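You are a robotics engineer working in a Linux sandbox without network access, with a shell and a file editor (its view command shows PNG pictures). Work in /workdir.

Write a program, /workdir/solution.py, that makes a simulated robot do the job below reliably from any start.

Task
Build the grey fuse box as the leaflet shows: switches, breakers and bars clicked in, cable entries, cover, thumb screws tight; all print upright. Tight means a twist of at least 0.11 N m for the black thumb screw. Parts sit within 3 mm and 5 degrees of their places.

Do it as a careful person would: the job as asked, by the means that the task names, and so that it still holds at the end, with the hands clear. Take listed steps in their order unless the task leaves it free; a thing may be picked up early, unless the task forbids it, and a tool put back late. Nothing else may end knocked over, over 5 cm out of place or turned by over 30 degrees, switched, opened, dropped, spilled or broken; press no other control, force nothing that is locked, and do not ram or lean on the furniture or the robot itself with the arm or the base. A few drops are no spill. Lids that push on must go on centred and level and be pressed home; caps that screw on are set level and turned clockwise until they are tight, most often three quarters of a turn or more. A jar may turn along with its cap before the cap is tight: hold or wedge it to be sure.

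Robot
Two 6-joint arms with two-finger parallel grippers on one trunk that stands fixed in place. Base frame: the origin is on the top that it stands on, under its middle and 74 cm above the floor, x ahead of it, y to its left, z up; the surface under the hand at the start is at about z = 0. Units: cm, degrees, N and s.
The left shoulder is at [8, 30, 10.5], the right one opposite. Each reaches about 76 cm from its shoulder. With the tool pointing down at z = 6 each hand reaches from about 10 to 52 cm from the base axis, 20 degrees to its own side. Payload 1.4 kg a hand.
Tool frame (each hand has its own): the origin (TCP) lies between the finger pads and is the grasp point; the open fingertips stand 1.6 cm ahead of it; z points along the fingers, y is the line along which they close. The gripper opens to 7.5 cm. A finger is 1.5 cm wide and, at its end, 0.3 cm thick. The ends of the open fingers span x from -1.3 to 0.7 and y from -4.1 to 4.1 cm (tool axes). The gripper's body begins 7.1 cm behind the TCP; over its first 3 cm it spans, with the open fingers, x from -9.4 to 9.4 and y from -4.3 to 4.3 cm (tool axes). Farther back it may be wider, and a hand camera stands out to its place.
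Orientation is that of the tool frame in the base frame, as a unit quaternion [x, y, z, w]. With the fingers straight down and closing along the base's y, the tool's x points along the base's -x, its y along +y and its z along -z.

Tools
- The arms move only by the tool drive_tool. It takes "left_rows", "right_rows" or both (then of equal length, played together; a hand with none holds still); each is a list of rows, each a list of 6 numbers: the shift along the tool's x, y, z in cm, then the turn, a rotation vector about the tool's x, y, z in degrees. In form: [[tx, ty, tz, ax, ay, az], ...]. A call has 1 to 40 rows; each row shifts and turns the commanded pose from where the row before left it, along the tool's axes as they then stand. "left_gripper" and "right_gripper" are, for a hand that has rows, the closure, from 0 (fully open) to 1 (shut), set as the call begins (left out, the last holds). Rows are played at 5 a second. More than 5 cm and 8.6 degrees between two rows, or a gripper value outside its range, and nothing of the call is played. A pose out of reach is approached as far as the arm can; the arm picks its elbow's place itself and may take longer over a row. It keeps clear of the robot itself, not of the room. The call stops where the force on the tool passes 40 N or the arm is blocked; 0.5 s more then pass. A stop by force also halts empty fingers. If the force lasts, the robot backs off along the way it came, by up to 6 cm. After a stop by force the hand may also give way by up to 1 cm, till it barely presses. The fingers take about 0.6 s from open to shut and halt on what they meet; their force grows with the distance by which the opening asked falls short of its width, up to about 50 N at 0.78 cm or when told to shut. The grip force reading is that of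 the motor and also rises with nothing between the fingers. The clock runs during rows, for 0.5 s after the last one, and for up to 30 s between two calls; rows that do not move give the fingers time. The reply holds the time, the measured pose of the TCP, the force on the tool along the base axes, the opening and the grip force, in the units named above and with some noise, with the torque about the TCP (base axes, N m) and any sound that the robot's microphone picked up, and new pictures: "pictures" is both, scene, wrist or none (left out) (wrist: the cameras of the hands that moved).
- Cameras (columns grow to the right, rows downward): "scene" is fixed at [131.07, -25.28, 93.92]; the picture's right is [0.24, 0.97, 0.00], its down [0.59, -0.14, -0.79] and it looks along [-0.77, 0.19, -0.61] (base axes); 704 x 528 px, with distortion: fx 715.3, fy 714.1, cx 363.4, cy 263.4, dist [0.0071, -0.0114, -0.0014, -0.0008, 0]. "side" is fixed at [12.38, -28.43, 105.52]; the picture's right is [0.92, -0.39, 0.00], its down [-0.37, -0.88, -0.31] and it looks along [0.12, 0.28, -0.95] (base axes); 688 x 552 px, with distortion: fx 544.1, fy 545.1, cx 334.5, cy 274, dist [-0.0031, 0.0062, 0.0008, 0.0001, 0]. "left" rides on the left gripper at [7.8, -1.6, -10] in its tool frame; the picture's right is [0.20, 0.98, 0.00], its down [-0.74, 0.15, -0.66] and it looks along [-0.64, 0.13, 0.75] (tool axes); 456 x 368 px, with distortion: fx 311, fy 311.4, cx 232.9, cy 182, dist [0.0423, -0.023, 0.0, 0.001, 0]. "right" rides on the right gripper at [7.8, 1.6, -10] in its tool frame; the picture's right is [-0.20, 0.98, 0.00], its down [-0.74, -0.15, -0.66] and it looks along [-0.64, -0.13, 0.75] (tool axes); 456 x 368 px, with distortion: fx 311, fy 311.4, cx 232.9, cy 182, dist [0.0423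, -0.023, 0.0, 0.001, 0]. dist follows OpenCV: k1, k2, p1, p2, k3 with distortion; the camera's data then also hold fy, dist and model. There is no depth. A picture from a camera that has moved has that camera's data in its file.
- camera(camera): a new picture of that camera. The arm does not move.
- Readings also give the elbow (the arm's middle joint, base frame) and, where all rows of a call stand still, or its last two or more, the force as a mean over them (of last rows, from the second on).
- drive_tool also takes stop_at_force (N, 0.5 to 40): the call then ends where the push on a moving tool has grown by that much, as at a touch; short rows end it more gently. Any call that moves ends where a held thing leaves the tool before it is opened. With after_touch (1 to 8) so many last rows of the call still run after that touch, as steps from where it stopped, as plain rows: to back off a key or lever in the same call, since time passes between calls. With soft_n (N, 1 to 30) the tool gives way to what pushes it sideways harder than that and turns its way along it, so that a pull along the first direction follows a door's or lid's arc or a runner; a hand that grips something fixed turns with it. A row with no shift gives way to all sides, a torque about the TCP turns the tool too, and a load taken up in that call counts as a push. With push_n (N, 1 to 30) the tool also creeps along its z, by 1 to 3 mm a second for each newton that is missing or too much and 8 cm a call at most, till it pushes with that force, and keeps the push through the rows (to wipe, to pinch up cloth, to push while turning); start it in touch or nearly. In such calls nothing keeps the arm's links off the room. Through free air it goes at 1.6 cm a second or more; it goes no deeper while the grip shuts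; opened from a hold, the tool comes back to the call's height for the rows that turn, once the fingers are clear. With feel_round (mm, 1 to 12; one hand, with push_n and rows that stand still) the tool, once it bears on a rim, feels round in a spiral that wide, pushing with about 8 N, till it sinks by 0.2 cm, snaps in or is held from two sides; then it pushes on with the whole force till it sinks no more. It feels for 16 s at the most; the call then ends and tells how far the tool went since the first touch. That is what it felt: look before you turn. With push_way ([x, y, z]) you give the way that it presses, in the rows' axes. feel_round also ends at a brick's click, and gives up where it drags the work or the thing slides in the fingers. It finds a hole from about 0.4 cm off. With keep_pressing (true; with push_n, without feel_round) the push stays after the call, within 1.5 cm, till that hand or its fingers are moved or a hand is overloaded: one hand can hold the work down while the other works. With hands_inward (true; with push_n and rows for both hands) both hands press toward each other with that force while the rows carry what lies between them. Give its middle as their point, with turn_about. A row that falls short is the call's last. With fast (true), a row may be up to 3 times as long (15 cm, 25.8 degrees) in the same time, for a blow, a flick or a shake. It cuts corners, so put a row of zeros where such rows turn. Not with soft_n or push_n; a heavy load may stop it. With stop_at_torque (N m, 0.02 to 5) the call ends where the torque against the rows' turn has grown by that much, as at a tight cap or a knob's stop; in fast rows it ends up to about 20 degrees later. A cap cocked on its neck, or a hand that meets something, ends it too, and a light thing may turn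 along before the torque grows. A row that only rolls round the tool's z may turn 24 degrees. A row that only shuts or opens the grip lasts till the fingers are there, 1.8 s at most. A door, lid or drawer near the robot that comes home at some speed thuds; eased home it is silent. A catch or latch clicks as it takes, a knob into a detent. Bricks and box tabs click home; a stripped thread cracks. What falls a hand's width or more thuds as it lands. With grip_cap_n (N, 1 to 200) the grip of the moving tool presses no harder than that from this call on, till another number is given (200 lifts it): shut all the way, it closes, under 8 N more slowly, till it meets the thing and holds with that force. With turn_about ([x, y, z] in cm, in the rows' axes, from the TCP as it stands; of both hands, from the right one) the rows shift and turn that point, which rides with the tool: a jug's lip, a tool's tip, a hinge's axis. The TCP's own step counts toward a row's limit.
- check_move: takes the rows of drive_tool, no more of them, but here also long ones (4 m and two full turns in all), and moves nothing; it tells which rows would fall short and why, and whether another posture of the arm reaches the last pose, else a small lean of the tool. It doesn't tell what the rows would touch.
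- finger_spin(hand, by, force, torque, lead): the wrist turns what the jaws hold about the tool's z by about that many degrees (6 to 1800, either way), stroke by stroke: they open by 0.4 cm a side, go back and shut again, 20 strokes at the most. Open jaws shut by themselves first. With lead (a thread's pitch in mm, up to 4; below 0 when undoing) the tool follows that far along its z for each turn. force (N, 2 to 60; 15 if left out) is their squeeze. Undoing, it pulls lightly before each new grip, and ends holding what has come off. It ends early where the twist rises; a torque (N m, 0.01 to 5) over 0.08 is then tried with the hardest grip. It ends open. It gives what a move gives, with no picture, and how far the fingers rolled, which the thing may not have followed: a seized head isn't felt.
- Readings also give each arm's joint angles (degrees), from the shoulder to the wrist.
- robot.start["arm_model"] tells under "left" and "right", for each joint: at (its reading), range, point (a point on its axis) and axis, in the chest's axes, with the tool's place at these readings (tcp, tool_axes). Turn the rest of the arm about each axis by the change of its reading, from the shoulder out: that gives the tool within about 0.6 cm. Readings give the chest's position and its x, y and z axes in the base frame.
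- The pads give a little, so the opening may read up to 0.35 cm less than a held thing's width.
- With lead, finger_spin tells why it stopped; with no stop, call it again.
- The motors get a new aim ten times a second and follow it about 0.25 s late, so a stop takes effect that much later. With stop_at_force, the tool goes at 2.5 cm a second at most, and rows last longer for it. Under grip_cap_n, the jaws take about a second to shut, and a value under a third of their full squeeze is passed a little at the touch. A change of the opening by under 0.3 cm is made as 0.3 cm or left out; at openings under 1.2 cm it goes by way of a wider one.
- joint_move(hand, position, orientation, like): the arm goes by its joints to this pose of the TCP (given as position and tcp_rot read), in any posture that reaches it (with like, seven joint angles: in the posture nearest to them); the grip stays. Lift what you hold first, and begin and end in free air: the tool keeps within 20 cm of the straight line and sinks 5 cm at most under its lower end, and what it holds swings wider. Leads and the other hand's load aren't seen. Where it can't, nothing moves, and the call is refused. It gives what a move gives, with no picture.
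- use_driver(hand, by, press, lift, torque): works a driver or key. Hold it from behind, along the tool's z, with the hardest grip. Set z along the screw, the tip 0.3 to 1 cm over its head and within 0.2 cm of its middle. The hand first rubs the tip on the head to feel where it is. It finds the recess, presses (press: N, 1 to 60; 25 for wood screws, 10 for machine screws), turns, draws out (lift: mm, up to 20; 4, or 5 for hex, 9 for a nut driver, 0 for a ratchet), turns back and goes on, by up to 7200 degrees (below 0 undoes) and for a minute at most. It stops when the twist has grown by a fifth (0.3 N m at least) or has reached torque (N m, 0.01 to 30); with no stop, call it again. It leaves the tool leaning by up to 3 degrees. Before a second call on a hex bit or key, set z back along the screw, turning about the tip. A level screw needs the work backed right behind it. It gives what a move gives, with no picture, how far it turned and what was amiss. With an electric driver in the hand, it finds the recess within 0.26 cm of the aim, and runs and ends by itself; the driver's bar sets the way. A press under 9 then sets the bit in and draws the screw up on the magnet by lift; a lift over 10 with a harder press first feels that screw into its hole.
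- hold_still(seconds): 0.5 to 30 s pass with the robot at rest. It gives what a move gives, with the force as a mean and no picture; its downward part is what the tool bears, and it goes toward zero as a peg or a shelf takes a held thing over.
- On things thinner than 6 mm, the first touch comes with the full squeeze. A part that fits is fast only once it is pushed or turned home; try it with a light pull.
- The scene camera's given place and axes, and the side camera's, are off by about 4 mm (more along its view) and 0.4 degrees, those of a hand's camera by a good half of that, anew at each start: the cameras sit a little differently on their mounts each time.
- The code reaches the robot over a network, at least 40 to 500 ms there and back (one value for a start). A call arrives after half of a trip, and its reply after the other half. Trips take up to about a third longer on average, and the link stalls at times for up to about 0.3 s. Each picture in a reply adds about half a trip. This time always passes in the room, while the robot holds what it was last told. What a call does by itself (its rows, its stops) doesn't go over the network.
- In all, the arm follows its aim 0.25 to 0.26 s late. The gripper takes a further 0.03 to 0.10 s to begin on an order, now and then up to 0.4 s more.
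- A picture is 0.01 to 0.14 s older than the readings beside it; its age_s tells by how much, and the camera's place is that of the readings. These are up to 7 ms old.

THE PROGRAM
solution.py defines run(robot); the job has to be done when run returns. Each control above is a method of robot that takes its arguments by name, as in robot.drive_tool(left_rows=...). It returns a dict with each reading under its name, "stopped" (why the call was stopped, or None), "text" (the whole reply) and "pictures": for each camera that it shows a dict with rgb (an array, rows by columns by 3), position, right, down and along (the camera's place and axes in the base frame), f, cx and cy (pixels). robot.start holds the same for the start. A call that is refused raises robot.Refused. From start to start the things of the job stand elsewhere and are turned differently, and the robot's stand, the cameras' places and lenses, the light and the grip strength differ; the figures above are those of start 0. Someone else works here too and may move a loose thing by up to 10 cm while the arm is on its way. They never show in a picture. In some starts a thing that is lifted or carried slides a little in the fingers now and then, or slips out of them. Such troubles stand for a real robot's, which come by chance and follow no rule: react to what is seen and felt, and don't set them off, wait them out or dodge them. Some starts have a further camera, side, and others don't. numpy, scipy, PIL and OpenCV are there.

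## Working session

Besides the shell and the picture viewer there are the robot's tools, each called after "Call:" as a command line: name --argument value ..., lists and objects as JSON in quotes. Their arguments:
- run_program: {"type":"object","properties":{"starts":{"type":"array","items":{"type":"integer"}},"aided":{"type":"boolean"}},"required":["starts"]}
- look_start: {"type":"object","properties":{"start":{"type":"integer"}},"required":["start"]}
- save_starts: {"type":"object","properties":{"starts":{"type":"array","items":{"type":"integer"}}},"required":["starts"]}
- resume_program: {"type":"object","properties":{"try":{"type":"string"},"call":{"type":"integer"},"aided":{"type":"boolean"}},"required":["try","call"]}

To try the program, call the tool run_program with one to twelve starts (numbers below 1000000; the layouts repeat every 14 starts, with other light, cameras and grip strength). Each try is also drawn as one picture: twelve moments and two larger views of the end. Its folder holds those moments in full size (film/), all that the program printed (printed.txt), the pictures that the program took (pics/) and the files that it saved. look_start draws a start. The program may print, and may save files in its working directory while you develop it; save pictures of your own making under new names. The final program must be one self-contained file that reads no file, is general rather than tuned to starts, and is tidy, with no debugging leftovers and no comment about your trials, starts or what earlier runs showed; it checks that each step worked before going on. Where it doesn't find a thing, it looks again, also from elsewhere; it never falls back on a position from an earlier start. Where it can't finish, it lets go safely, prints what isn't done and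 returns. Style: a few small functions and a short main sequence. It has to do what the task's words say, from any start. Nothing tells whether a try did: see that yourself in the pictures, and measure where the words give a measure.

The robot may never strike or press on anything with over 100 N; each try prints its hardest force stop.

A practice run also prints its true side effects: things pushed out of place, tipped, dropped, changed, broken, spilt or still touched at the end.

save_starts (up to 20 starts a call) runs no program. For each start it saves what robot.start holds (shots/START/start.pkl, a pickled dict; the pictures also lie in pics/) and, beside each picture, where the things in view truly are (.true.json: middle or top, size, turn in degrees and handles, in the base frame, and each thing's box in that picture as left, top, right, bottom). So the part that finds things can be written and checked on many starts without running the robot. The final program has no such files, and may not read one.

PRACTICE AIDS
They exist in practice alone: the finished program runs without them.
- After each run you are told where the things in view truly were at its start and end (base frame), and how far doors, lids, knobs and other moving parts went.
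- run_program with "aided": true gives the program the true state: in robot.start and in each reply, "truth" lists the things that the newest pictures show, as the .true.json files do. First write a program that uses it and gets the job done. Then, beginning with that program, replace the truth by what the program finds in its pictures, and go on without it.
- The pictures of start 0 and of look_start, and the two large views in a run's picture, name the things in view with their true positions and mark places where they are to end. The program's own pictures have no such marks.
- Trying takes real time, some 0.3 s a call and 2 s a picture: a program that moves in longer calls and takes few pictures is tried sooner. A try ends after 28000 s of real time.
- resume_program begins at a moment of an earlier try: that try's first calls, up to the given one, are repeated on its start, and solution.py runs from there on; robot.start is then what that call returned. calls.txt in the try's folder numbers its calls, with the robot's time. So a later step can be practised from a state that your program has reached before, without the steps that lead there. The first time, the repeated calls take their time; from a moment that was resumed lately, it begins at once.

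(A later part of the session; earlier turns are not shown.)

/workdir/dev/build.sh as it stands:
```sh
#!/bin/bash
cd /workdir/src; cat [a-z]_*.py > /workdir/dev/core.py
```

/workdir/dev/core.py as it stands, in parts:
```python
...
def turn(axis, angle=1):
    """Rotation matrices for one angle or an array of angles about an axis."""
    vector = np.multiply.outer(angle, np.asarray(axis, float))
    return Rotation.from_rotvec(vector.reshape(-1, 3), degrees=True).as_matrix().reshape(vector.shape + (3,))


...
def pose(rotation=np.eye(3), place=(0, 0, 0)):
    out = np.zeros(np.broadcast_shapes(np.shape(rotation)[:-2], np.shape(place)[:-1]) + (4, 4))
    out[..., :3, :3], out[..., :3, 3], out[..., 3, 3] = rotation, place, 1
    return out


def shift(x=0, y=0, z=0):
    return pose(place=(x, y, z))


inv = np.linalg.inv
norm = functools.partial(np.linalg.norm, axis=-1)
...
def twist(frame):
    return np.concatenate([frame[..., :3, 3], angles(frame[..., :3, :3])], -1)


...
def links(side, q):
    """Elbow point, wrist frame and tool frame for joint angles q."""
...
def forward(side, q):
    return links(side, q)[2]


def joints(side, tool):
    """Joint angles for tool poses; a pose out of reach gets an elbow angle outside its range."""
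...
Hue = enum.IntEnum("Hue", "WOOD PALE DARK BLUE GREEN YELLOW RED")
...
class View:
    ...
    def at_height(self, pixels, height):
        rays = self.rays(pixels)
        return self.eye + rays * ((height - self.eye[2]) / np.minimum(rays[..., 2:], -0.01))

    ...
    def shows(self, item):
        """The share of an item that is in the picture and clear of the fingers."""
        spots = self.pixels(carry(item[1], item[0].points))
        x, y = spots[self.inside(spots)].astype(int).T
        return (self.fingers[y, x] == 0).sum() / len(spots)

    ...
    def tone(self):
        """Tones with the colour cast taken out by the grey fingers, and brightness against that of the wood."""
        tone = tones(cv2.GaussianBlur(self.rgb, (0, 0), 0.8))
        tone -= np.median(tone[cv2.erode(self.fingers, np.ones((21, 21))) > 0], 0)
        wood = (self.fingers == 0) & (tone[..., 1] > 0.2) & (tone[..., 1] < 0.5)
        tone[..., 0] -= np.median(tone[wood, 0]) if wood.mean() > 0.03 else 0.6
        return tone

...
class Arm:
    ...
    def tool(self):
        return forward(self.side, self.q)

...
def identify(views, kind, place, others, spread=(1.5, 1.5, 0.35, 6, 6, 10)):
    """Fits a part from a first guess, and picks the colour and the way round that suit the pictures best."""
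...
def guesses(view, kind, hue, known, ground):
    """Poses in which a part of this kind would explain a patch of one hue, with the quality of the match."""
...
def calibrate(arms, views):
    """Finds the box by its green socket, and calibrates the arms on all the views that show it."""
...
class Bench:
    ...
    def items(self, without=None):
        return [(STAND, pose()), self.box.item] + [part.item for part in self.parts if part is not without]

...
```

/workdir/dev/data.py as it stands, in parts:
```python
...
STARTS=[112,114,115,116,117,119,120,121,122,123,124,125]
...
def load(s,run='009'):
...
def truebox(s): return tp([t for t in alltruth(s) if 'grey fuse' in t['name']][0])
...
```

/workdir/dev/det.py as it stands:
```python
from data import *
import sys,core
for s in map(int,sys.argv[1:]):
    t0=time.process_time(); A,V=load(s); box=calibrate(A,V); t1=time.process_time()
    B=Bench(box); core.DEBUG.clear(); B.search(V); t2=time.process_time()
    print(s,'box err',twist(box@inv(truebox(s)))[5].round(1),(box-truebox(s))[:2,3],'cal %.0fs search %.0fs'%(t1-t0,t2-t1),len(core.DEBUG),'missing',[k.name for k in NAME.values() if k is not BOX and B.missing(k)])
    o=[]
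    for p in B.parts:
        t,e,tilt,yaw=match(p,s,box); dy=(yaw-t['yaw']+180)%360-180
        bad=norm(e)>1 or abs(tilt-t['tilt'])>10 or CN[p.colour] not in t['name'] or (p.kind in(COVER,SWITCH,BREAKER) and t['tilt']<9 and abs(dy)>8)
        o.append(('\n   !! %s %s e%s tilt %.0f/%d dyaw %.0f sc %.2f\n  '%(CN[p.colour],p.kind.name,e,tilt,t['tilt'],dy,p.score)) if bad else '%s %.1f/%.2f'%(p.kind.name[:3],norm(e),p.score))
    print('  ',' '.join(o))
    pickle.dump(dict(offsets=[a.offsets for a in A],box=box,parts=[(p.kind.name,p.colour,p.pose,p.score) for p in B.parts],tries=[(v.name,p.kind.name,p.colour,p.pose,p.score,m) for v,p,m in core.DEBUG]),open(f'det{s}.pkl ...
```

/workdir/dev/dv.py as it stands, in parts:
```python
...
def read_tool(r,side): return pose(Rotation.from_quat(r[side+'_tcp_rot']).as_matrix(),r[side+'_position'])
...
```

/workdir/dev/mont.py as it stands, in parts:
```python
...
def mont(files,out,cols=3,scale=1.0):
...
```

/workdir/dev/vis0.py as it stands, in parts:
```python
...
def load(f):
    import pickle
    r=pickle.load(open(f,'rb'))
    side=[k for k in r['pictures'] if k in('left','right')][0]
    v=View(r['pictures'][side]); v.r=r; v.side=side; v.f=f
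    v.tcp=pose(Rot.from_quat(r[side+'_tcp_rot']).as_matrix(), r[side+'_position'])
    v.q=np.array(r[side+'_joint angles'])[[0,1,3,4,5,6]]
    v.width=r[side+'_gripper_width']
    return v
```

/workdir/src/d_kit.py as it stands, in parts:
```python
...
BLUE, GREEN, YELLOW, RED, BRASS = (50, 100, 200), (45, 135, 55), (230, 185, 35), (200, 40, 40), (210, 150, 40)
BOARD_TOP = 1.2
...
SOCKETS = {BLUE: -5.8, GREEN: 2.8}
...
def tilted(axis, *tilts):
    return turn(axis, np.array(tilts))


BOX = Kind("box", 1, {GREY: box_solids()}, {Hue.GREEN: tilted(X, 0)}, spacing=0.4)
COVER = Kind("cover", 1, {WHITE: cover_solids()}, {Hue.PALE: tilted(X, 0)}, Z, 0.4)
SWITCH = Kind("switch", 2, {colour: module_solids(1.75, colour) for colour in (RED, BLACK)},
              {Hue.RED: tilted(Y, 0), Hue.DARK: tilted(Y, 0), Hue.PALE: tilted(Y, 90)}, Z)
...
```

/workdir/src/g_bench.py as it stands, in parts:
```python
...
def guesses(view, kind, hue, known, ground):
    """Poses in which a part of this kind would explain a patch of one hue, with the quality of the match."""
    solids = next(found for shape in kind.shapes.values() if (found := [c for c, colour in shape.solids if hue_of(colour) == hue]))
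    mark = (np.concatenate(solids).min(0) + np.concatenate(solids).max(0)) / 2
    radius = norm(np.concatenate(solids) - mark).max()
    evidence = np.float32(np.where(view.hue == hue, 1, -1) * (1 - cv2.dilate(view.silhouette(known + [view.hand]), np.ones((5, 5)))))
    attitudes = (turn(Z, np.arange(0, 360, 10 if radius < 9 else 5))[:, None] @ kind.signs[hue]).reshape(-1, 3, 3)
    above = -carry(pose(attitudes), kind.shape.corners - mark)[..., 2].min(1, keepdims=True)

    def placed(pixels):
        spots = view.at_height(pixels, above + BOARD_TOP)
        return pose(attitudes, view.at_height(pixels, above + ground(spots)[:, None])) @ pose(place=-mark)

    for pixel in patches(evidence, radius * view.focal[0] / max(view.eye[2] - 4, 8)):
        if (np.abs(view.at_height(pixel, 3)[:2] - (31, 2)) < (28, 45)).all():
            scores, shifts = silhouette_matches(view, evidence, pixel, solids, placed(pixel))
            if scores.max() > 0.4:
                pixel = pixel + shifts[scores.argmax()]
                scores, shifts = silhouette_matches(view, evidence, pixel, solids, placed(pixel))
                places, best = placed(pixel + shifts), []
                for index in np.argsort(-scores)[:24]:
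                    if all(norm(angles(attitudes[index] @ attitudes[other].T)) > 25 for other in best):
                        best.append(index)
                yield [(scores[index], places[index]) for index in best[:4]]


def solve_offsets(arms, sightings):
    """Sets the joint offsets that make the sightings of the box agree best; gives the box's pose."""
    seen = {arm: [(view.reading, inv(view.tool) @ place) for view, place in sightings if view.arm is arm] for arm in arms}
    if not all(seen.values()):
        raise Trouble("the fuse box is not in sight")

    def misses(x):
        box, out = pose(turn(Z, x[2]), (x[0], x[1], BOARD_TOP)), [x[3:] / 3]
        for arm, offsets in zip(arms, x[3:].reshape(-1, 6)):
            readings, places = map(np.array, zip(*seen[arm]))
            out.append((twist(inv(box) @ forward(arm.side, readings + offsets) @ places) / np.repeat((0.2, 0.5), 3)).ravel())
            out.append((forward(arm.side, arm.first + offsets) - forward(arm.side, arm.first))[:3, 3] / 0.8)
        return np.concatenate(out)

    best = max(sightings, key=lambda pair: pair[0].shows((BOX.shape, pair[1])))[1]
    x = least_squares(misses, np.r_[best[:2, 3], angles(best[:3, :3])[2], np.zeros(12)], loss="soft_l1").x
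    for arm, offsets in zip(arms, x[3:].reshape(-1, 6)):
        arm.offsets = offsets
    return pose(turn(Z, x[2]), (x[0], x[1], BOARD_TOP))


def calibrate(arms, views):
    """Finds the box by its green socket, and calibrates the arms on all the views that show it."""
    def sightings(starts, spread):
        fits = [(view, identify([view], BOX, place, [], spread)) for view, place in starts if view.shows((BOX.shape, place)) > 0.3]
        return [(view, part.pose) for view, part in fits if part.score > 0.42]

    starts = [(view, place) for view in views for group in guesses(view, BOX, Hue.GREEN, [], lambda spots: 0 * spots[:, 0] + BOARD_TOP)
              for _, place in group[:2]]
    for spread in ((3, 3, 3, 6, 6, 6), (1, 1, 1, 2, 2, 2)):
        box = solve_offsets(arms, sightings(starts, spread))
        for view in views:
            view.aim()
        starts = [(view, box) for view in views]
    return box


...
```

```bash
cd /workdir/dev; ./py - <<'E'
from data import *
A,V=load(112); ims=[]
for v in V:
    G=list(guesses(v,BOX,Hue.GREEN,[],lambda s:0*s[:,0]+1.2))
    o=[]
    for g in G:
        for m,T in g[:2]:
            p=identify([v],BOX,T,[],(3,3,3,6,6,6)); o.append('%.2f/%.2f/%.2f'%(m,v.shows((BOX.shape,T)),p.score))
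    print(v.name,'%.2f'%v.shows((BOX.shape,truebox(112))),(v.hue==Hue.GREEN).sum(),o)
    ims.append(v.rgb[::-1,::-1,::-1].astype(np.uint8))
mont(ims,'/workdir/v/m.png',6,.5)
E
```

```text
112:01 0.00 567 []
112:02 0.00 1487 []
112:03 0.21 1265 ['0.44/0.76/0.00', '0.44/0.41/0.00']
112:04 0.09 1422 []
112:05 0.54 1108 []
112:06 0.54 703 []
112:07 0.57 903 []
112:08 0.18 0 []
112:09 0.30 0 []
112:10 0.80 696 []
112:11 0.61 527 []
112:12 0.84 706 []
112:13 0.00 38 []
112:14 0.05 0 []
112:15 0.07 0 []
112:16 0.43 406 []
112:17 0.60 181 []
112:18 0.46 484 []
112:19 0.00 6 []
112:20 0.11 0 []
112:21 0.71 298 []
112:22 0.64 1010 []
112:23 0.56 508 []
```

View /workdir/v/m.png

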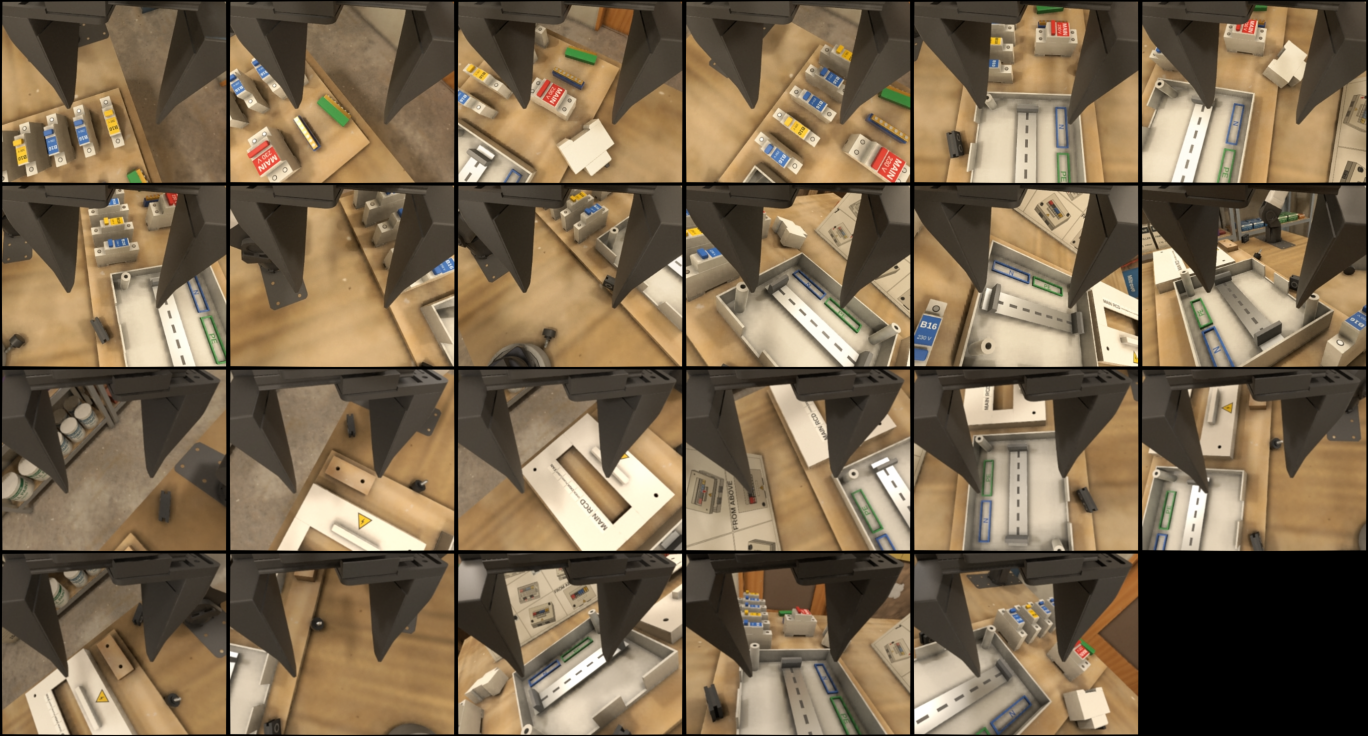

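```bash
cd /workdir/src; python - <<'E'
s=open('d_kit.py').read()
s=s.replace("{Hue.GREEN: tilted(X, 0)}, spacing=0.4","{Hue.PALE: tilted(X, 0)}, Z, 0.4")
open('d_kit.py','w').write(s)
s=open('g_bench.py').read()
s=s.replace("BOX, Hue.GREEN, []","BOX, Hue.PALE, []").replace("if scores.max() > 0.4:","if scores.max() > (0.4 if radius < 9 else 0.25):").replace("Finds the box by its green socket, and","Finds the box and")
open('g_bench.py','w').write(s)
E
bash ../dev/build.sh; cd ../dev; ./py - <<'E'
from data import *
for s in (112,121):
  A,V=load(s); ims=[]
  for v in V:
    G=list(guesses(v,BOX,Hue.PALE,[],lambda s:0*s[:,0]+1.2))
    o=[]
    for g in G:
        for m,T in g[:4]:
            p=identify([v],BOX,T,[],(3,3,3,6,6,6)); e=twist(inv(truebox(s))@T); o.append('%.2f/%.2f(%.0f,%.0f)'%(m,p.score,norm(e[:2]),e[5]))
    if o: print(v.name,'%.2f'%v.shows((BOX.shape,truebox(s))),*o)
E
```

```text
112:05 0.54 0.33/0.00(1,5) 0.33/0.00(3,-160) 0.32/0.00(2,165) 0.32/0.00(2,-85) 0.40/0.00(3,-85) 0.40/0.00(3,95) 0.40/0.00(1,15) 0.39/0.00(1,-170)
112:06 0.54 0.34/0.66(2,5) 0.33/0.65(2,-175) 0.31/0.00(0,-80) 0.31/0.00(2,-30) 0.35/0.66(2,5) 0.34/0.66(2,180) 0.32/0.00(0,-45) 0.32/0.00(0,-80)
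112:07 0.57 0.35/0.00(2,180) 0.34/0.00(2,-85) 0.34/0.00(2,95) 0.34/0.00(2,-0)
112:13 0.00 0.45/0.00(48,85) 0.45/0.00(48,-95) 0.42/0.00(49,-30) 0.42/0.00(48,60)
112:14 0.05 0.31/0.00(41,-50) 0.30/0.00(41,130) 0.27/0.00(40,-130) 0.27/0.00(40,50)
112:15 0.07 0.40/0.00(25,-0) 0.40/0.00(25,180) 0.28/0.00(39,-145) 0.28/0.00(23,90) 0.38/0.00(27,-5) 0.37/0.00(27,180) 0.30/0.00(28,20) 0.28/0.00(28,-155)
112:16 0.43 0.27/0.00(5,-85) 0.27/0.00(5,95) 0.27/0.00(3,5) 0.26/0.00(3,-175)
112:17 0.60 0.48/0.23(3,-0) 0.47/0.00(3,180) 0.46/0.00(1,25) 0.46/0.00(0,-155) 0.48/0.58(1,-0) 0.48/0.00(1,175) 0.45/0.00(1,-155) 0.45/0.00(1,25)
112:18 0.46 0.35/0.00(10,-175) 0.34/0.21(3,5) 0.32/0.00(4,-90) 0.31/0.00(4,90)
112:19 0.00 0.30/0.00(41,-55) 0.30/0.00(41,125) 0.29/0.00(40,60) 0.29/0.00(31,180)
112:23 0.56 0.23/0.00(4,-80) 0.22/0.00(4,90) 0.22/0.00(4,5) 0.21/0.00(4,-175)
121:05 0.67 0.40/0.26(2,5) 0.40/0.00(4,175) 0.38/0.00(3,30) 0.37/0.00(3,-155) 0.44/0.30(3,-5) 0.43/0.30(3,180) 0.42/0.00(2,25) 0.42/0.00(1,-155)
121:06 0.63 0.43/0.58(1,5) 0.41/0.39(1,-175) 0.39/0.00(2,-70) 0.38/0.00(3,120) 0.42/0.57(1,-0) 0.42/0.39(1,180) 0.39/0.00(3,-60) 0.38/0.00(3,125) 0.44/0.57(1,5) 0.43/0.59(1,-175) 0.40/0.00(2,-65) 0.39/0.00(2,115)
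121:07 0.76 0.36/0.19(4,5) 0.35/0.00(5,180) 0.35/0.00(4,95) 0.35/0.00(3,-85) 0.39/0.49(1,10) 0.38/0.00(1,-170) 0.38/0.00(4,95) 0.38/0.00(4,-85)
121:13 0.00 0.47/0.00(54,-10) 0.47/0.00(50,85) 0.46/0.00(54,170) 0.46/0.00(51,-100) 0.46/0.00(54,55) 0.45/0.00(54,-10) 0.45/0.00(50,85) 0.45/0.00(54,-125)
121:14 0.00 0.32/0.00(50,85) 0.31/0.00(50,-95) 0.26/0.00(51,60) 0.25/0.00(51,-125)
121:15 0.00 0.37/0.00(40,-10) 0.37/0.00(39,175) 0.34/0.00(41,-80) 0.34/0.00(43,100) 0.35/0.00(38,-10) 0.35/0.00(39,180) 0.31/0.00(41,-60) 0.31/0.00(41,-85) 0.34/0.00(36,-10) 0.33/0.00(36,170) 0.30/0.00(39,-80) 0.29/0.00(41,95)
121:17 0.45 0.42/0.00(4,-90) 0.42/0.00(4,90) 0.42/0.00(2,120) 0.42/0.15(8,-0) 0.39/0.00(10,-175) 0.39/0.00(10,-0) 0.36/0.00(3,90) 0.36/0.00(3,-90)
121:18 0.34 0.27/0.00(15,-170) 0.27/0.00(15,5) 0.26/0.00(5,90) 0.26/0.00(5,-90)
121:19 0.00 0.34/0.00(38,175) 0.33/0.00(43,65) 0.33/0.00(38,-5) 0.33/0.00(43,-115) 0.34/0.00(42,-115) 0.34/0.00(38,175) 0.34/0.00(42,65) 0.32/0.00(45,110)
```

```bash
cd /workdir/src; python - <<'E'
s=open('d_kit.py').read()
s=s.replace("{Hue.PALE: tilted(X, 0)}, Z, 0.4)\nCOVER","{}, spacing=0.4)\nCOVER")
open('d_kit.py','w').write(s)
s=open('g_bench.py').read()
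a=s.index("    starts = [(view, place) for view in views for group"); b=s.index("    for spread in ((3")
s=s[:a]+"    starts = [(view, place) for view in views for place in box_guesses(view)]\n"+s[b:]
s=s.replace("def solve_offsets",'''def box_guesses(view):
    """Poses of the box that would explain a blue and a green patch as its two sockets."""
    def middles(mask):
        outlines, _ = cv2.findContours(cv2.dilate(np.uint8(mask), np.ones((3, 3))), cv2.RETR_EXTERNAL, cv2.CHAIN_APPROX_SIMPLE)
        frames = [cv2.minAreaRect(np.float32(view.at_height(spots[:, 0], 2)[:, :2])) for spots in outlines]
        return [np.r_[middle, BOARD_TOP] for middle, size, _ in frames if 4 < max(size) < 10]

    for blue, green in itertools.product(middles(view.tone[..., 1] < -0.15), middles((view.tone[..., 2] > 0.22) & (view.tone[..., 1] < 0.4))):
        if abs(norm(green - blue) - (SOCKETS[GREEN] - SOCKETS[BLUE])) < 2:
            yaw = np.degrees(np.arctan2(*(green - blue)[1::-1]))
            yield pose(turn(Z, yaw), (blue + green) / 2) @ shift(-np.mean(list(SOCKETS.values())), -6.7)


def solve_offsets''')
open('g_bench.py','w').write(s)
E
bash ../dev/build.sh; cd ../dev; ./py - <<'E'
from data import *
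for s in STARTS:
  A,V=load(s); o=[]
  for v in V:
    for T in box_guesses(v):
            p=identify([v],BOX,T,[],(3,3,3,6,6,6)); o.append('%s:%.2f'%(v.name[-2:],p.score))
  print(s,*o)
E
```

```text
112 03:0.00 04:0.00 05:0.62 06:0.66 07:0.59 10:0.31 11:0.37 16:0.00 16:0.00 17:0.58 21:0.58
114 05:0.58 06:0.64 06:0.00 07:0.58 10:0.55 10:0.00 12:0.52 23:0.54
115 03:0.00 05:0.55 05:0.00 06:0.00 07:0.59 10:0.45 10:0.00 11:0.64 12:0.59 21:0.57 22:0.49 23:0.51
116 05:0.59 06:0.66 07:0.50 10:0.56 10:0.00 11:0.49 17:0.59 21:0.00 22:0.61
117 05:0.64 06:0.65 06:0.00 07:0.57 10:0.60 10:0.00 11:0.60 21:0.56 22:0.50 23:0.25
119 03:0.00 05:0.68 06:0.67 07:0.64 07:0.00 10:0.54 11:0.38 12:0.64 17:0.58 21:0.00 22:0.49 22:0.00
120 04:0.00 05:0.56 06:0.60 06:0.00 07:0.51 10:0.54 11:0.52 21:0.65 21:0.00 22:0.60 22:0.00 23:0.65
121 01:0.00 02:0.00 03:0.00 05:0.60 06:0.57 06:0.00 10:0.57 11:0.59 21:0.58 22:0.00 22:0.35 23:0.50
122 02:0.00 03:0.00 04:0.00 05:0.62 06:0.00 06:0.70 10:0.00 10:0.00 11:0.53 12:0.63 17:0.73 21:0.62 22:0.00 22:0.64 23:0.63
123 05:0.60 06:0.66 06:0.00 10:0.60 11:0.57 16:0.00 21:0.61 22:0.57 23:0.58
124 05:0.69 06:0.66 07:0.64 10:0.60 10:0.00 11:0.55 12:0.65 17:0.67 21:0.25 22:0.46 23:0.31
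125 02:0.00 03:0.00 04:0.00 05:0.66 06:0.57 07:0.59 10:0.57 11:0.65 12:0.40 21:0.60 22:0.57 23:0.56
```

```bash
cd /workdir/dev; ./py det.py 112 114 115 > a.txt 2>&1 & cd /workdir/dev; ./py det.py 116 117 119 > b.txt 2>&1; wait; cat a.txt b.txt
```

```text
112 box err 4.8 [0.61 2.01] cal 2s search 38s 278 missing ['bar', 'cable entry', 'thumb screw']
   
   !! white cover e[-0.92 -0.32 -0.5 ] tilt 1/0 dyaw 0 sc 0.61
   bre 0.7/0.62 bre 0.7/0.66 bre 0.7/0.61 swi 0.4/0.74 cab 0.3/0.75 bre 0.4/0.59 bre 0.3/0.56 swi 0.4/0.51 bar 0.4/0.49 thu 0.2/0.42
114 box err -1.2 [-0.8  -0.41] cal 2s search 47s 332 missing ['bar']
   bre 0.3/0.73 bre 0.5/0.67 bre 0.2/0.68 bre 0.2/0.74 swi 0.2/0.76 cab 0.3/0.62 cov 0.1/0.59 cab 0.4/0.58 bre 0.5/0.57 swi 0.2/0.50 thu 0.3/0.48 thu 0.2/0.44 bar 0.6/0.41
115 box err 0.3 [0.72 0.06] cal 2s search 35s 245 missing []
   
   !! white cover e[-0.35 -0.34 -0.43] tilt 1/0 dyaw -180 sc 0.74
   bre 0.2/0.69 bre 0.3/0.67 bar 0.1/0.69 bre 0.4/0.66 swi 0.3/0.63 cab 0.2/0.81 bar 0.1/0.56 bre 0.3/0.52 swi 0.2/0.52 cab 0.8/0.49 bre 0.4/0.47 thu 0.1/0.42 thu 0.7/0.38
116 box err 2.0 [1.97 0.99] cal 2s search 37s 245 missing ['bar', 'thumb screw']
   cov 0.1/0.70 bre 0.5/0.72 bre 0.5/0.65 bre 0.2/0.67 swi 0.2/0.67 cab 0.4/0.72 bre 0.4/0.59 bre 0.5/0.57 cab 0.5/0.49 swi 0.3/0.41 thu 0.6/0.38
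117 box err -1.3 [-0.4  -0.64] cal 2s search 33s 208 missing []
   cov 0.3/0.79 bre 0.3/0.72 bre 0.4/0.65 bre 0.2/0.69 bre 0.3/0.66 swi 0.2/0.67 bar 0.3/0.60 bre 0.4/0.59 cab 0.5/0.55 bar 0.3/0.52 swi 0.4/0.52 cab 0.2/0.49 thu 0.5/0.43 thu 0.3/0.35
119 box err 3.0 [0.47 1.23] cal 2s search 36s 265 missing ['switch', 'thumb screw']
   cov 0.3/0.70 bre 0.3/0.65 bre 0.4/0.64 bre 0.2/0.61 bar 0.3/0.62 bar 0.2/0.83 swi 0.2/0.80 cab 0.3/0.67 bre 0.3/0.60 bre 0.4/0.50 thu 0.4/0.42 
   !! black cable entry e[-0.36  0.01 -0.56] tilt 6/22 dyaw -1 sc 0.31
  
```

```bash
cd /workdir/dev; cat > sight.py <<'E'
from data import *
out={}
for s in STARTS:
    A,V=load(s); box=calibrate(A,V); L=[]
    for v in V:
        if v.shows((BOX.shape,box))>.3:
            (T,),sc=fit([v],(BOX.shape,box),[],(1,1,1,2,2,2),(14,8,5,3,2,2))
            if sc>.45: L.append((v.arm.side,v.reading,inv(v.tool)@T,sc,v.name))
    out[s]=L,box,[a.offsets for a in A]
pickle.dump(out,open('sight.pkl','wb'))
E
./py sight.py; ./py - <<'E'
from data import *
D=pickle.load(open('sight.pkl','rb'))
SIG=np.repeat((.2,.5),3)
def run(model,n,prior,name,show=False):
    R=[];P=[]
    for s,(L,box,off) in D.items():
        W=truebox(s)
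        for side in('left','right'):
            q=np.array([l[1] for l in L if l[0]==side]); T=np.array([l[2] for l in L if l[0]==side])
            f=lambda x:twist(inv(W)@model(side,q,x)@T)
            x=least_squares(lambda x:np.r_[(f(x)/SIG).ravel(),x/prior],np.zeros(n),loss='soft_l1').x; R.append(f(x)); P.append(x)
            if show: print(s,side,len(q),x,'| free',off[side=='right'],'rms',np.sqrt((f(x)**2).mean(0)))
    R=np.concatenate(R); print(name,np.sqrt((R**2).mean(0)),'param sd',np.std(P,0),'mean',np.mean(P,0))
tw=lambda x:pose(turn(x[3:]),x[:3])
run(lambda side,q,x:forward(side,q+x),6,3,'offsets',True)
run(lambda side,q,x:pose(place=x[6:])@forward(side,q+x[:6]),9,np.r_[[3]*6,[1]*3],'+base shift')
run(lambda side,q,x:forward(side,q+x[:6])@tw(x[6:]),12,np.r_[[3]*6,[.3]*3,[1]*3],'+mount')
run(lambda side,q,x:forward(side,q+x[:6]+(q-[0,0,90,70,0,0])*x[6:]/100),12,np.r_[[3]*6,[2]*6],'+gain')
E
```

```text
112 left 6 [ 1.65  3.07 -2.91  4.76  0.11  2.9 ] | free [ 4.29  0.23  0.43  3.81 -0.17  0.92] rms [0.36 0.14 0.31 0.23 0.3  0.33]
112 right 5 [ 2.41 -2.8   2.9  -4.7   0.79  4.02] | free [ 3.28  0.95 -1.22 -4.27 -0.18  0.45] rms [0.25 0.28 0.63 0.77 0.41 0.33]
114 left 6 [ 0.69  0.18 -0.15  1.3   0.21 -2.02] | free [-0.4  -0.3   0.38  1.29  0.23 -1.88] rms [0.12 0.05 0.05 0.06 0.19 0.12]
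114 right 5 [-2.04  2.67 -2.87  5.04 -0.75 -1.22] | free [-1.52  0.74 -0.42  4.51 -0.33  0.28] rms [0.37 0.15 0.2  0.34 0.39 0.27]
115 left 8 [-1.11 -1.02  0.83 -1.3  -1.68 -1.48] | free [-0.35 -0.07 -0.2  -1.23 -1.58 -1.17] rms [0.13 0.13 0.18 0.23 0.27 0.26]
115 right 5 [ 0.54 -0.81  0.93 -1.29  0.57  0.55] | free [-0.01  0.49 -0.66 -0.94  0.49 -0.25] rms [0.09 0.13 0.2  0.36 0.35 0.23]
116 left 6 [-1.11 -0.99  1.15 -1.91 -1.04  0.26] | free [ 1.53  0.44 -0.43 -1.8  -0.93  0.77] rms [0.11 0.21 0.19 0.32 0.38 0.3 ]
116 right 5 [ 3.41 -4.66  3.97 -6.64  3.17  3.29] | free [ 2.32 -0.08 -0.97 -5.93  2.29  0.5 ] rms [0.29 0.35 0.59 0.52 0.54 0.35]
117 left 6 [ 0.28 -0.56  0.54 -0.38  0.6  -0.13] | free [-0.74 -0.15  0.04 -0.27  0.65  0.12] rms [0.11 0.14 0.08 0.28 0.18 0.2 ]
117 right 6 [-1.54  1.75 -1.14  2.47 -1.14 -4.07] | free [-1.85  0.07  0.68  2.22 -1.02 -3.21] rms [0.32 0.12 0.28 0.12 0.29 0.23]
119 left 6 [ 1.01  2.01 -2.37  4.29 -1.63 -2.54] | free [ 2.55  0.58 -0.64  3.85 -1.86 -3.86] rms [0.27 0.11 0.17 0.17 0.28 0.24]
119 right 6 [ 2.1  -3.06  2.98 -4.42  2.3   3.71] | free [ 2.85 -0.23 -0.25 -3.89  1.71  1.92] rms [0.39 0.25 0.56 0.42 0.39 0.37]
120 left 7 [ 0.13 -0.09  0.1   0.39 -0.29 -1.49] | free [-0.5   0.13 -0.15  0.4  -0.27 -1.52] rms [0.14 0.09 0.15 0.21 0.24 0.18]
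120 right 6 [-0.65  0.85 -0.45  1.42 -0.38 -1.54] | free [-0.88 -0.04  0.51  1.39 -0.37 -1.24] rms [0.17 0.08 0.27 0.21 0.26 0.14]
121 left 7 [ 0.54  1.66 -1.74  2.76 -0.12  2.95] | free [ 1.46  0.19  0.02  2.26 -0.35  1.93] rms [0.24 0.1  0.14 0.18 0.32 0.22]
121 right 5 [ 0.43 -1.14  0.96 -1.95 -1.32 -1.04] | free [ 0.91  0.33 -0.73 -1.61 -1.65 -2.51] rms [0.04 0.15 0.28 0.29 0.18 0.23]
122 left 6 [-1.31 -2.7   2.57 -3.68 -0.3   1.36] | free [-2.06  0.05 -0.57 -3.17 -0.04  2.28] rms [0.3  0.29 0.37 0.32 0.24 0.38]
122 right 6 [-0.26  0.58 -0.43  0.77  0.07 -2.87] | free [-1.97 -0.16  0.37  0.72  0.14 -2.68] rms [0.17 0.07 0.17 0.16 0.29 0.11]
123 left 7 [-1.08 -1.63  1.56 -2.56  0.1   2.48] | free [-0.94 -0.39  0.17 -2.13  0.35  3.63] rms [0.25 0.21 0.13 0.28 0.33 0.27]
123 right 6 [-0.63 -0.24  0.39  0.72 -0.29  2.6 ] | free [-1.21 -0.2   0.35  0.62 -0.22  3.13] rms [0.11 0.05 0.07 0.14 0.18 0.12]
124 left 6 [ 1.38  0.52 -0.28  1.37  1.54 -2.43] | free [-0.19 -0.09  0.49  1.09  1.47 -3.09] rms [0.16 0.1  0.11 0.06 0.18 0.24]
124 right 6 [-1.08  2.93 -2.53  3.74  0.25 -4.04] | free [-0.97  0.26  0.39  3.48  0.34 -3.26] rms [0.4  0.1  0.46 0.17 0.33 0.18]
125 left 7 [-0.83  2.13 -2.27  2.91 -4.14  0.5 ] | free [-0.73  0.78 -0.72  2.64 -4.19 -0.08] rms [0.2  0.15 0.15 0.23 0.07 0.21]
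125 right 5 [-0.73  0.36 -0.37  1.22 -1.13 -4.39] | free [ 0.08  0.45 -0.46  1.22 -1.12 -4.41] rms [0.12 0.14 0.11 0.35 0.28 0.07]
offsets [0.24 0.16 0.28 0.3  0.3  0.25] param sd [1.35 1.98 1.88 3.08 1.4  2.57] mean [ 0.09 -0.04  0.06  0.18 -0.19 -0.19]
+base shift [0.09 0.1  0.09 0.19 0.22 0.15] param sd [0.51 0.46 0.83 2.71 1.28 2.31 1.35 0.23 0.17] mean [-0.26  0.18  0.2  -0.16 -0.26 -0.54 -0.22  0.07  0.17]
+mount [0.23 0.13 0.26 0.23 0.28 0.22] param sd [1.38 1.88 1.8  3.05 1.42 2.38 0.06 0.09 0.12 0.27 0.2  0.21] mean [ 0.09  0.03  0.17  0.03 -0.17 -0.17  0.02  0.01 -0.1  -0.01 -0.05 -0.02]
+gain [0.15 0.13 0.13 0.35 0.28 0.27] param sd [0.99 2.19 1.98 3.1  1.35 2.52 1.41 1.45 0.77 0.84 0.71 0.2 ] mean [ 0.03 -0.03 -0.04  0.27 -0.12 -0.15 -0.08  0.31 -0.   -0.74 -0.26  0.06]
```

```bash
cd /workdir/dev; ./py - <<'E'
from data import *
D=pickle.load(open('sight.pkl','rb'))
SIG=np.repeat((.1,.2),3)
model=lambda side,q,x:pose(place=x[6:])@forward(side,q+x[:6])
P=[];E=[]
for s,(L,box,off) in D.items():
    W=truebox(s)
    for side in('left','right'):
        q=np.array([l[1] for l in L if l[0]==side]); T=np.array([l[2] for l in L if l[0]==side])
        f=lambda x:twist(inv(W)@model(side,q,x)@T)
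        x=least_squares(lambda x:np.r_[(f(x)/SIG).ravel(),x/np.r_[.7,.7,.7,3,3,3,2,1,1]],np.zeros(9),loss='soft_l1').x
        q0=joints(side,tool(SHOULDER[side]*[1,1,0]+[34,0,11])); e=(model(side,q0,x)-forward(side,q0))[:3,3]
        P.append(x);E.append(e); print(s,side[0],x,'nominal err',e)
P=np.array(P);print(P.mean(0),P.std(0),np.mean(E,0),np.std(E,0))
print(np.linalg.lstsq(np.c_[P[:,3:6],np.ones(len(P))],P[:,6:],rcond=None)[0].T)
for s in (0,1,2,3):
    st=pickle.load(open(f'/workdir/shots/{s}/start.pkl','rb'))
    for side in ('left','right'):
        T=read_tool(st,side); print(s,side,T[:3,3],joints(side,T),st[side+'_joint angles'],st[side+'_elbow'],links(side,joints(side,T))[0])
E
```

```text
112 l [-0.2  -0.28  0.32  4.55 -0.15  1.23  2.02  0.14 -0.3 ] nominal err [-0.01  0.17  0.17]
112 r [-1.19  1.79 -0.01 -6.37 -0.08  0.69 -3.43  0.19  0.97] nominal err [-0.75 -0.49 -0.45]
114 l [ 0.39  0.02  0.01  1.27  0.17 -2.29  0.19  0.12 -0.01] nominal err [-0.34  0.12  0.09]
114 r [-0.02  0.55 -0.37  4.59 -0.3   0.54  1.62 -0.33 -0.08] nominal err [-0.14 -0.22  0.18]
115 l [-0.36 -0.24 -0.09 -1.13 -1.55 -0.92 -0.62 -0.13 -0.04] nominal err [-0.11  0.03  0.05]
115 r [-0.93  0.48  0.15 -1.58  0.5  -0.82 -1.21  0.44  0.39] nominal err [-0.61 -0.33 -0.06]
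116 l [ 0.12  0.29  0.69 -2.64 -0.85  1.31 -1.13 -0.26  0.46] nominal err [-0.3   0.16 -0.15]
116 r [ 0.14  0.23 -0.01 -7.15  2.28  0.31 -3.29  0.17  0.58] nominal err [-0.25 -0.38  0.09]
117 l [ 0.72 -0.19 -0.16 -0.05  0.63  0.22 -0.36 -0.16 -0.11] nominal err [-0.28  0.1   0.05]
117 r [-0.96 -0.21  1.34  2.03 -1.   -3.68  1.08  0.31  0.18] nominal err [-0.32 -0.23  0.  ]
119 l [-0.69  0.37  0.02  3.37 -1.89 -4.1   1.22  0.42  0.18] nominal err [-0.18  0.26  0.27]
119 r [ 0.3   0.35  0.29 -5.15  1.77  2.32 -2.22 -0.07  0.53] nominal err [-0.15 -0.21 -0.09]
120 l [ 0.01  0.18  0.13  0.05 -0.32 -1.59 -0.1   0.13  0.16] nominal err [-0.17  0.1   0.01]
120 r [-0.18  0.05  0.62  1.2  -0.32 -1.18  0.55  0.03  0.08] nominal err [-0.2  -0.07 -0.06]
121 l [-0.48 -0.04  0.1   2.46 -0.27  2.1   1.03  0.15 -0.09] nominal err [-0.03  0.11  0.11]
121 r [-0.81  0.84 -0.27 -2.66 -1.55 -2.15 -1.35 -0.08  0.44] nominal err [-0.11 -0.29 -0.12]
122 l [-0.08  0.23 -0.16 -3.79 -0.06  2.26 -1.78  0.1   0.27] nominal err [-0.11  0.25 -0.04]
122 r [-0.27 -0.31  1.07  0.31  0.13 -2.97  0.41  0.3   0.25] nominal err [-0.16 -0.12  0.06]
123 l [ 0.23 -0.25 -0.08 -2.06  0.32  3.61 -1.08 -0.32 -0.03] nominal err [-0.18 -0.   -0.  ]
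123 r [-0.17 -0.31  0.46  0.65 -0.21  2.98  0.21 -0.22  0.01] nominal err [-0.24 -0.03  0.06]
124 l [ 0.71 -0.07  0.26  1.31  1.47 -2.98  0.54  0.24 -0.08] nominal err [-0.11 -0.   -0.01]
124 r [-0.41 -0.02  0.61  3.62  0.38 -3.51  1.46  0.54 -0.  ] nominal err [-0.29 -0.06  0.13]
125 l [-1.07  0.1  -0.09  2.8  -4.17  0.37  0.91 -0.46 -0.06] nominal err [-0.2   0.16  0.2 ]
125 r [-1.05  0.42  0.24  0.64 -1.12 -4.71 -0.18  0.14  0.32] nominal err [-0.53 -0.51  0.05]
[-0.26  0.17  0.21 -0.15 -0.26 -0.54 -0.23  0.06  0.17] [0.54 0.45 0.41 3.19 1.27 2.34 1.44 0.26 0.28] [-0.24 -0.06  0.02] [0.17 0.22 0.14]
[[ 0.45  0.04  0.   -0.15]
 [ 0.    0.09 -0.07  0.04]
 [-0.09 -0.03 -0.04  0.13]]
0 left [39.81 29.66 10.5 ] [-0.36 25.14 78.43 76.99  0.35 -0.36] [0.4, 25.2, 0.0, 78.4, 77.1, 89.7, 0.4] [19.21, 29.89, 34.41] [19.22 29.92 34.41]
0 right [ 39.93 -29.69  12.73] [ 0.37 26.31 71.76 83.07 -0.24  0.26] [0.4, 26.3, 0.0, 71.8, 83.0, 89.8, 0.3] [19.69, -29.87, 34.21] [ 19.71 -29.91  34.17]
1 left [39.66 29.68 11.72] [-0.33 25.09 75.78 79.93  0.35 -0.33] [0.4, 25.1, 0.0, 75.7, 80.0, 89.7, 0.4] [19.21, 29.91, 34.41] [19.2  29.92 34.42]
1 right [ 39.71 -29.67  12.18] [ 0.34 25.88 73.7  81.79 -0.35  0.34] [0.4, 25.9, 0.0, 73.7, 81.8, 89.7, 0.4] [19.5, -29.89, 34.29] [ 19.53 -29.92  34.26]
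2 left [39.66 29.65 11.21] [-0.38 25.04 77.01 78.75  0.35 -0.37] [0.4, 25.0, 0.0, 77.0, 78.7, 89.7, 0.4] [19.19, 29.91, 34.41] [19.18 29.91 34.43]
2 right [ 39.85 -29.67  12.14] [ 0.41 25.86 73.74 81.42 -0.24  0.29] [0.4, 25.8, 0.0, 73.8, 81.4, 89.8, 0.4] [19.49, -29.89, 34.29] [ 19.52 -29.9   34.26]
3 left [39.64 29.69 11.73] [-0.36 25.16 75.67 80.08  0.23 -0.36] [0.4, 25.2, 0.0, 75.7, 80.1, 89.8, 0.4] [19.2, 29.89, 34.39] [19.23 29.92 34.4 ]
3 right [ 39.71 -29.66  12.27] [ 0.41 25.77 73.62 81.86 -0.24  0.41] [0.4, 25.8, 0.0, 73.5, 81.9, 89.7, 0.4] [19.5, -29.89, 34.32] [ 19.48 -29.9   34.28]
```

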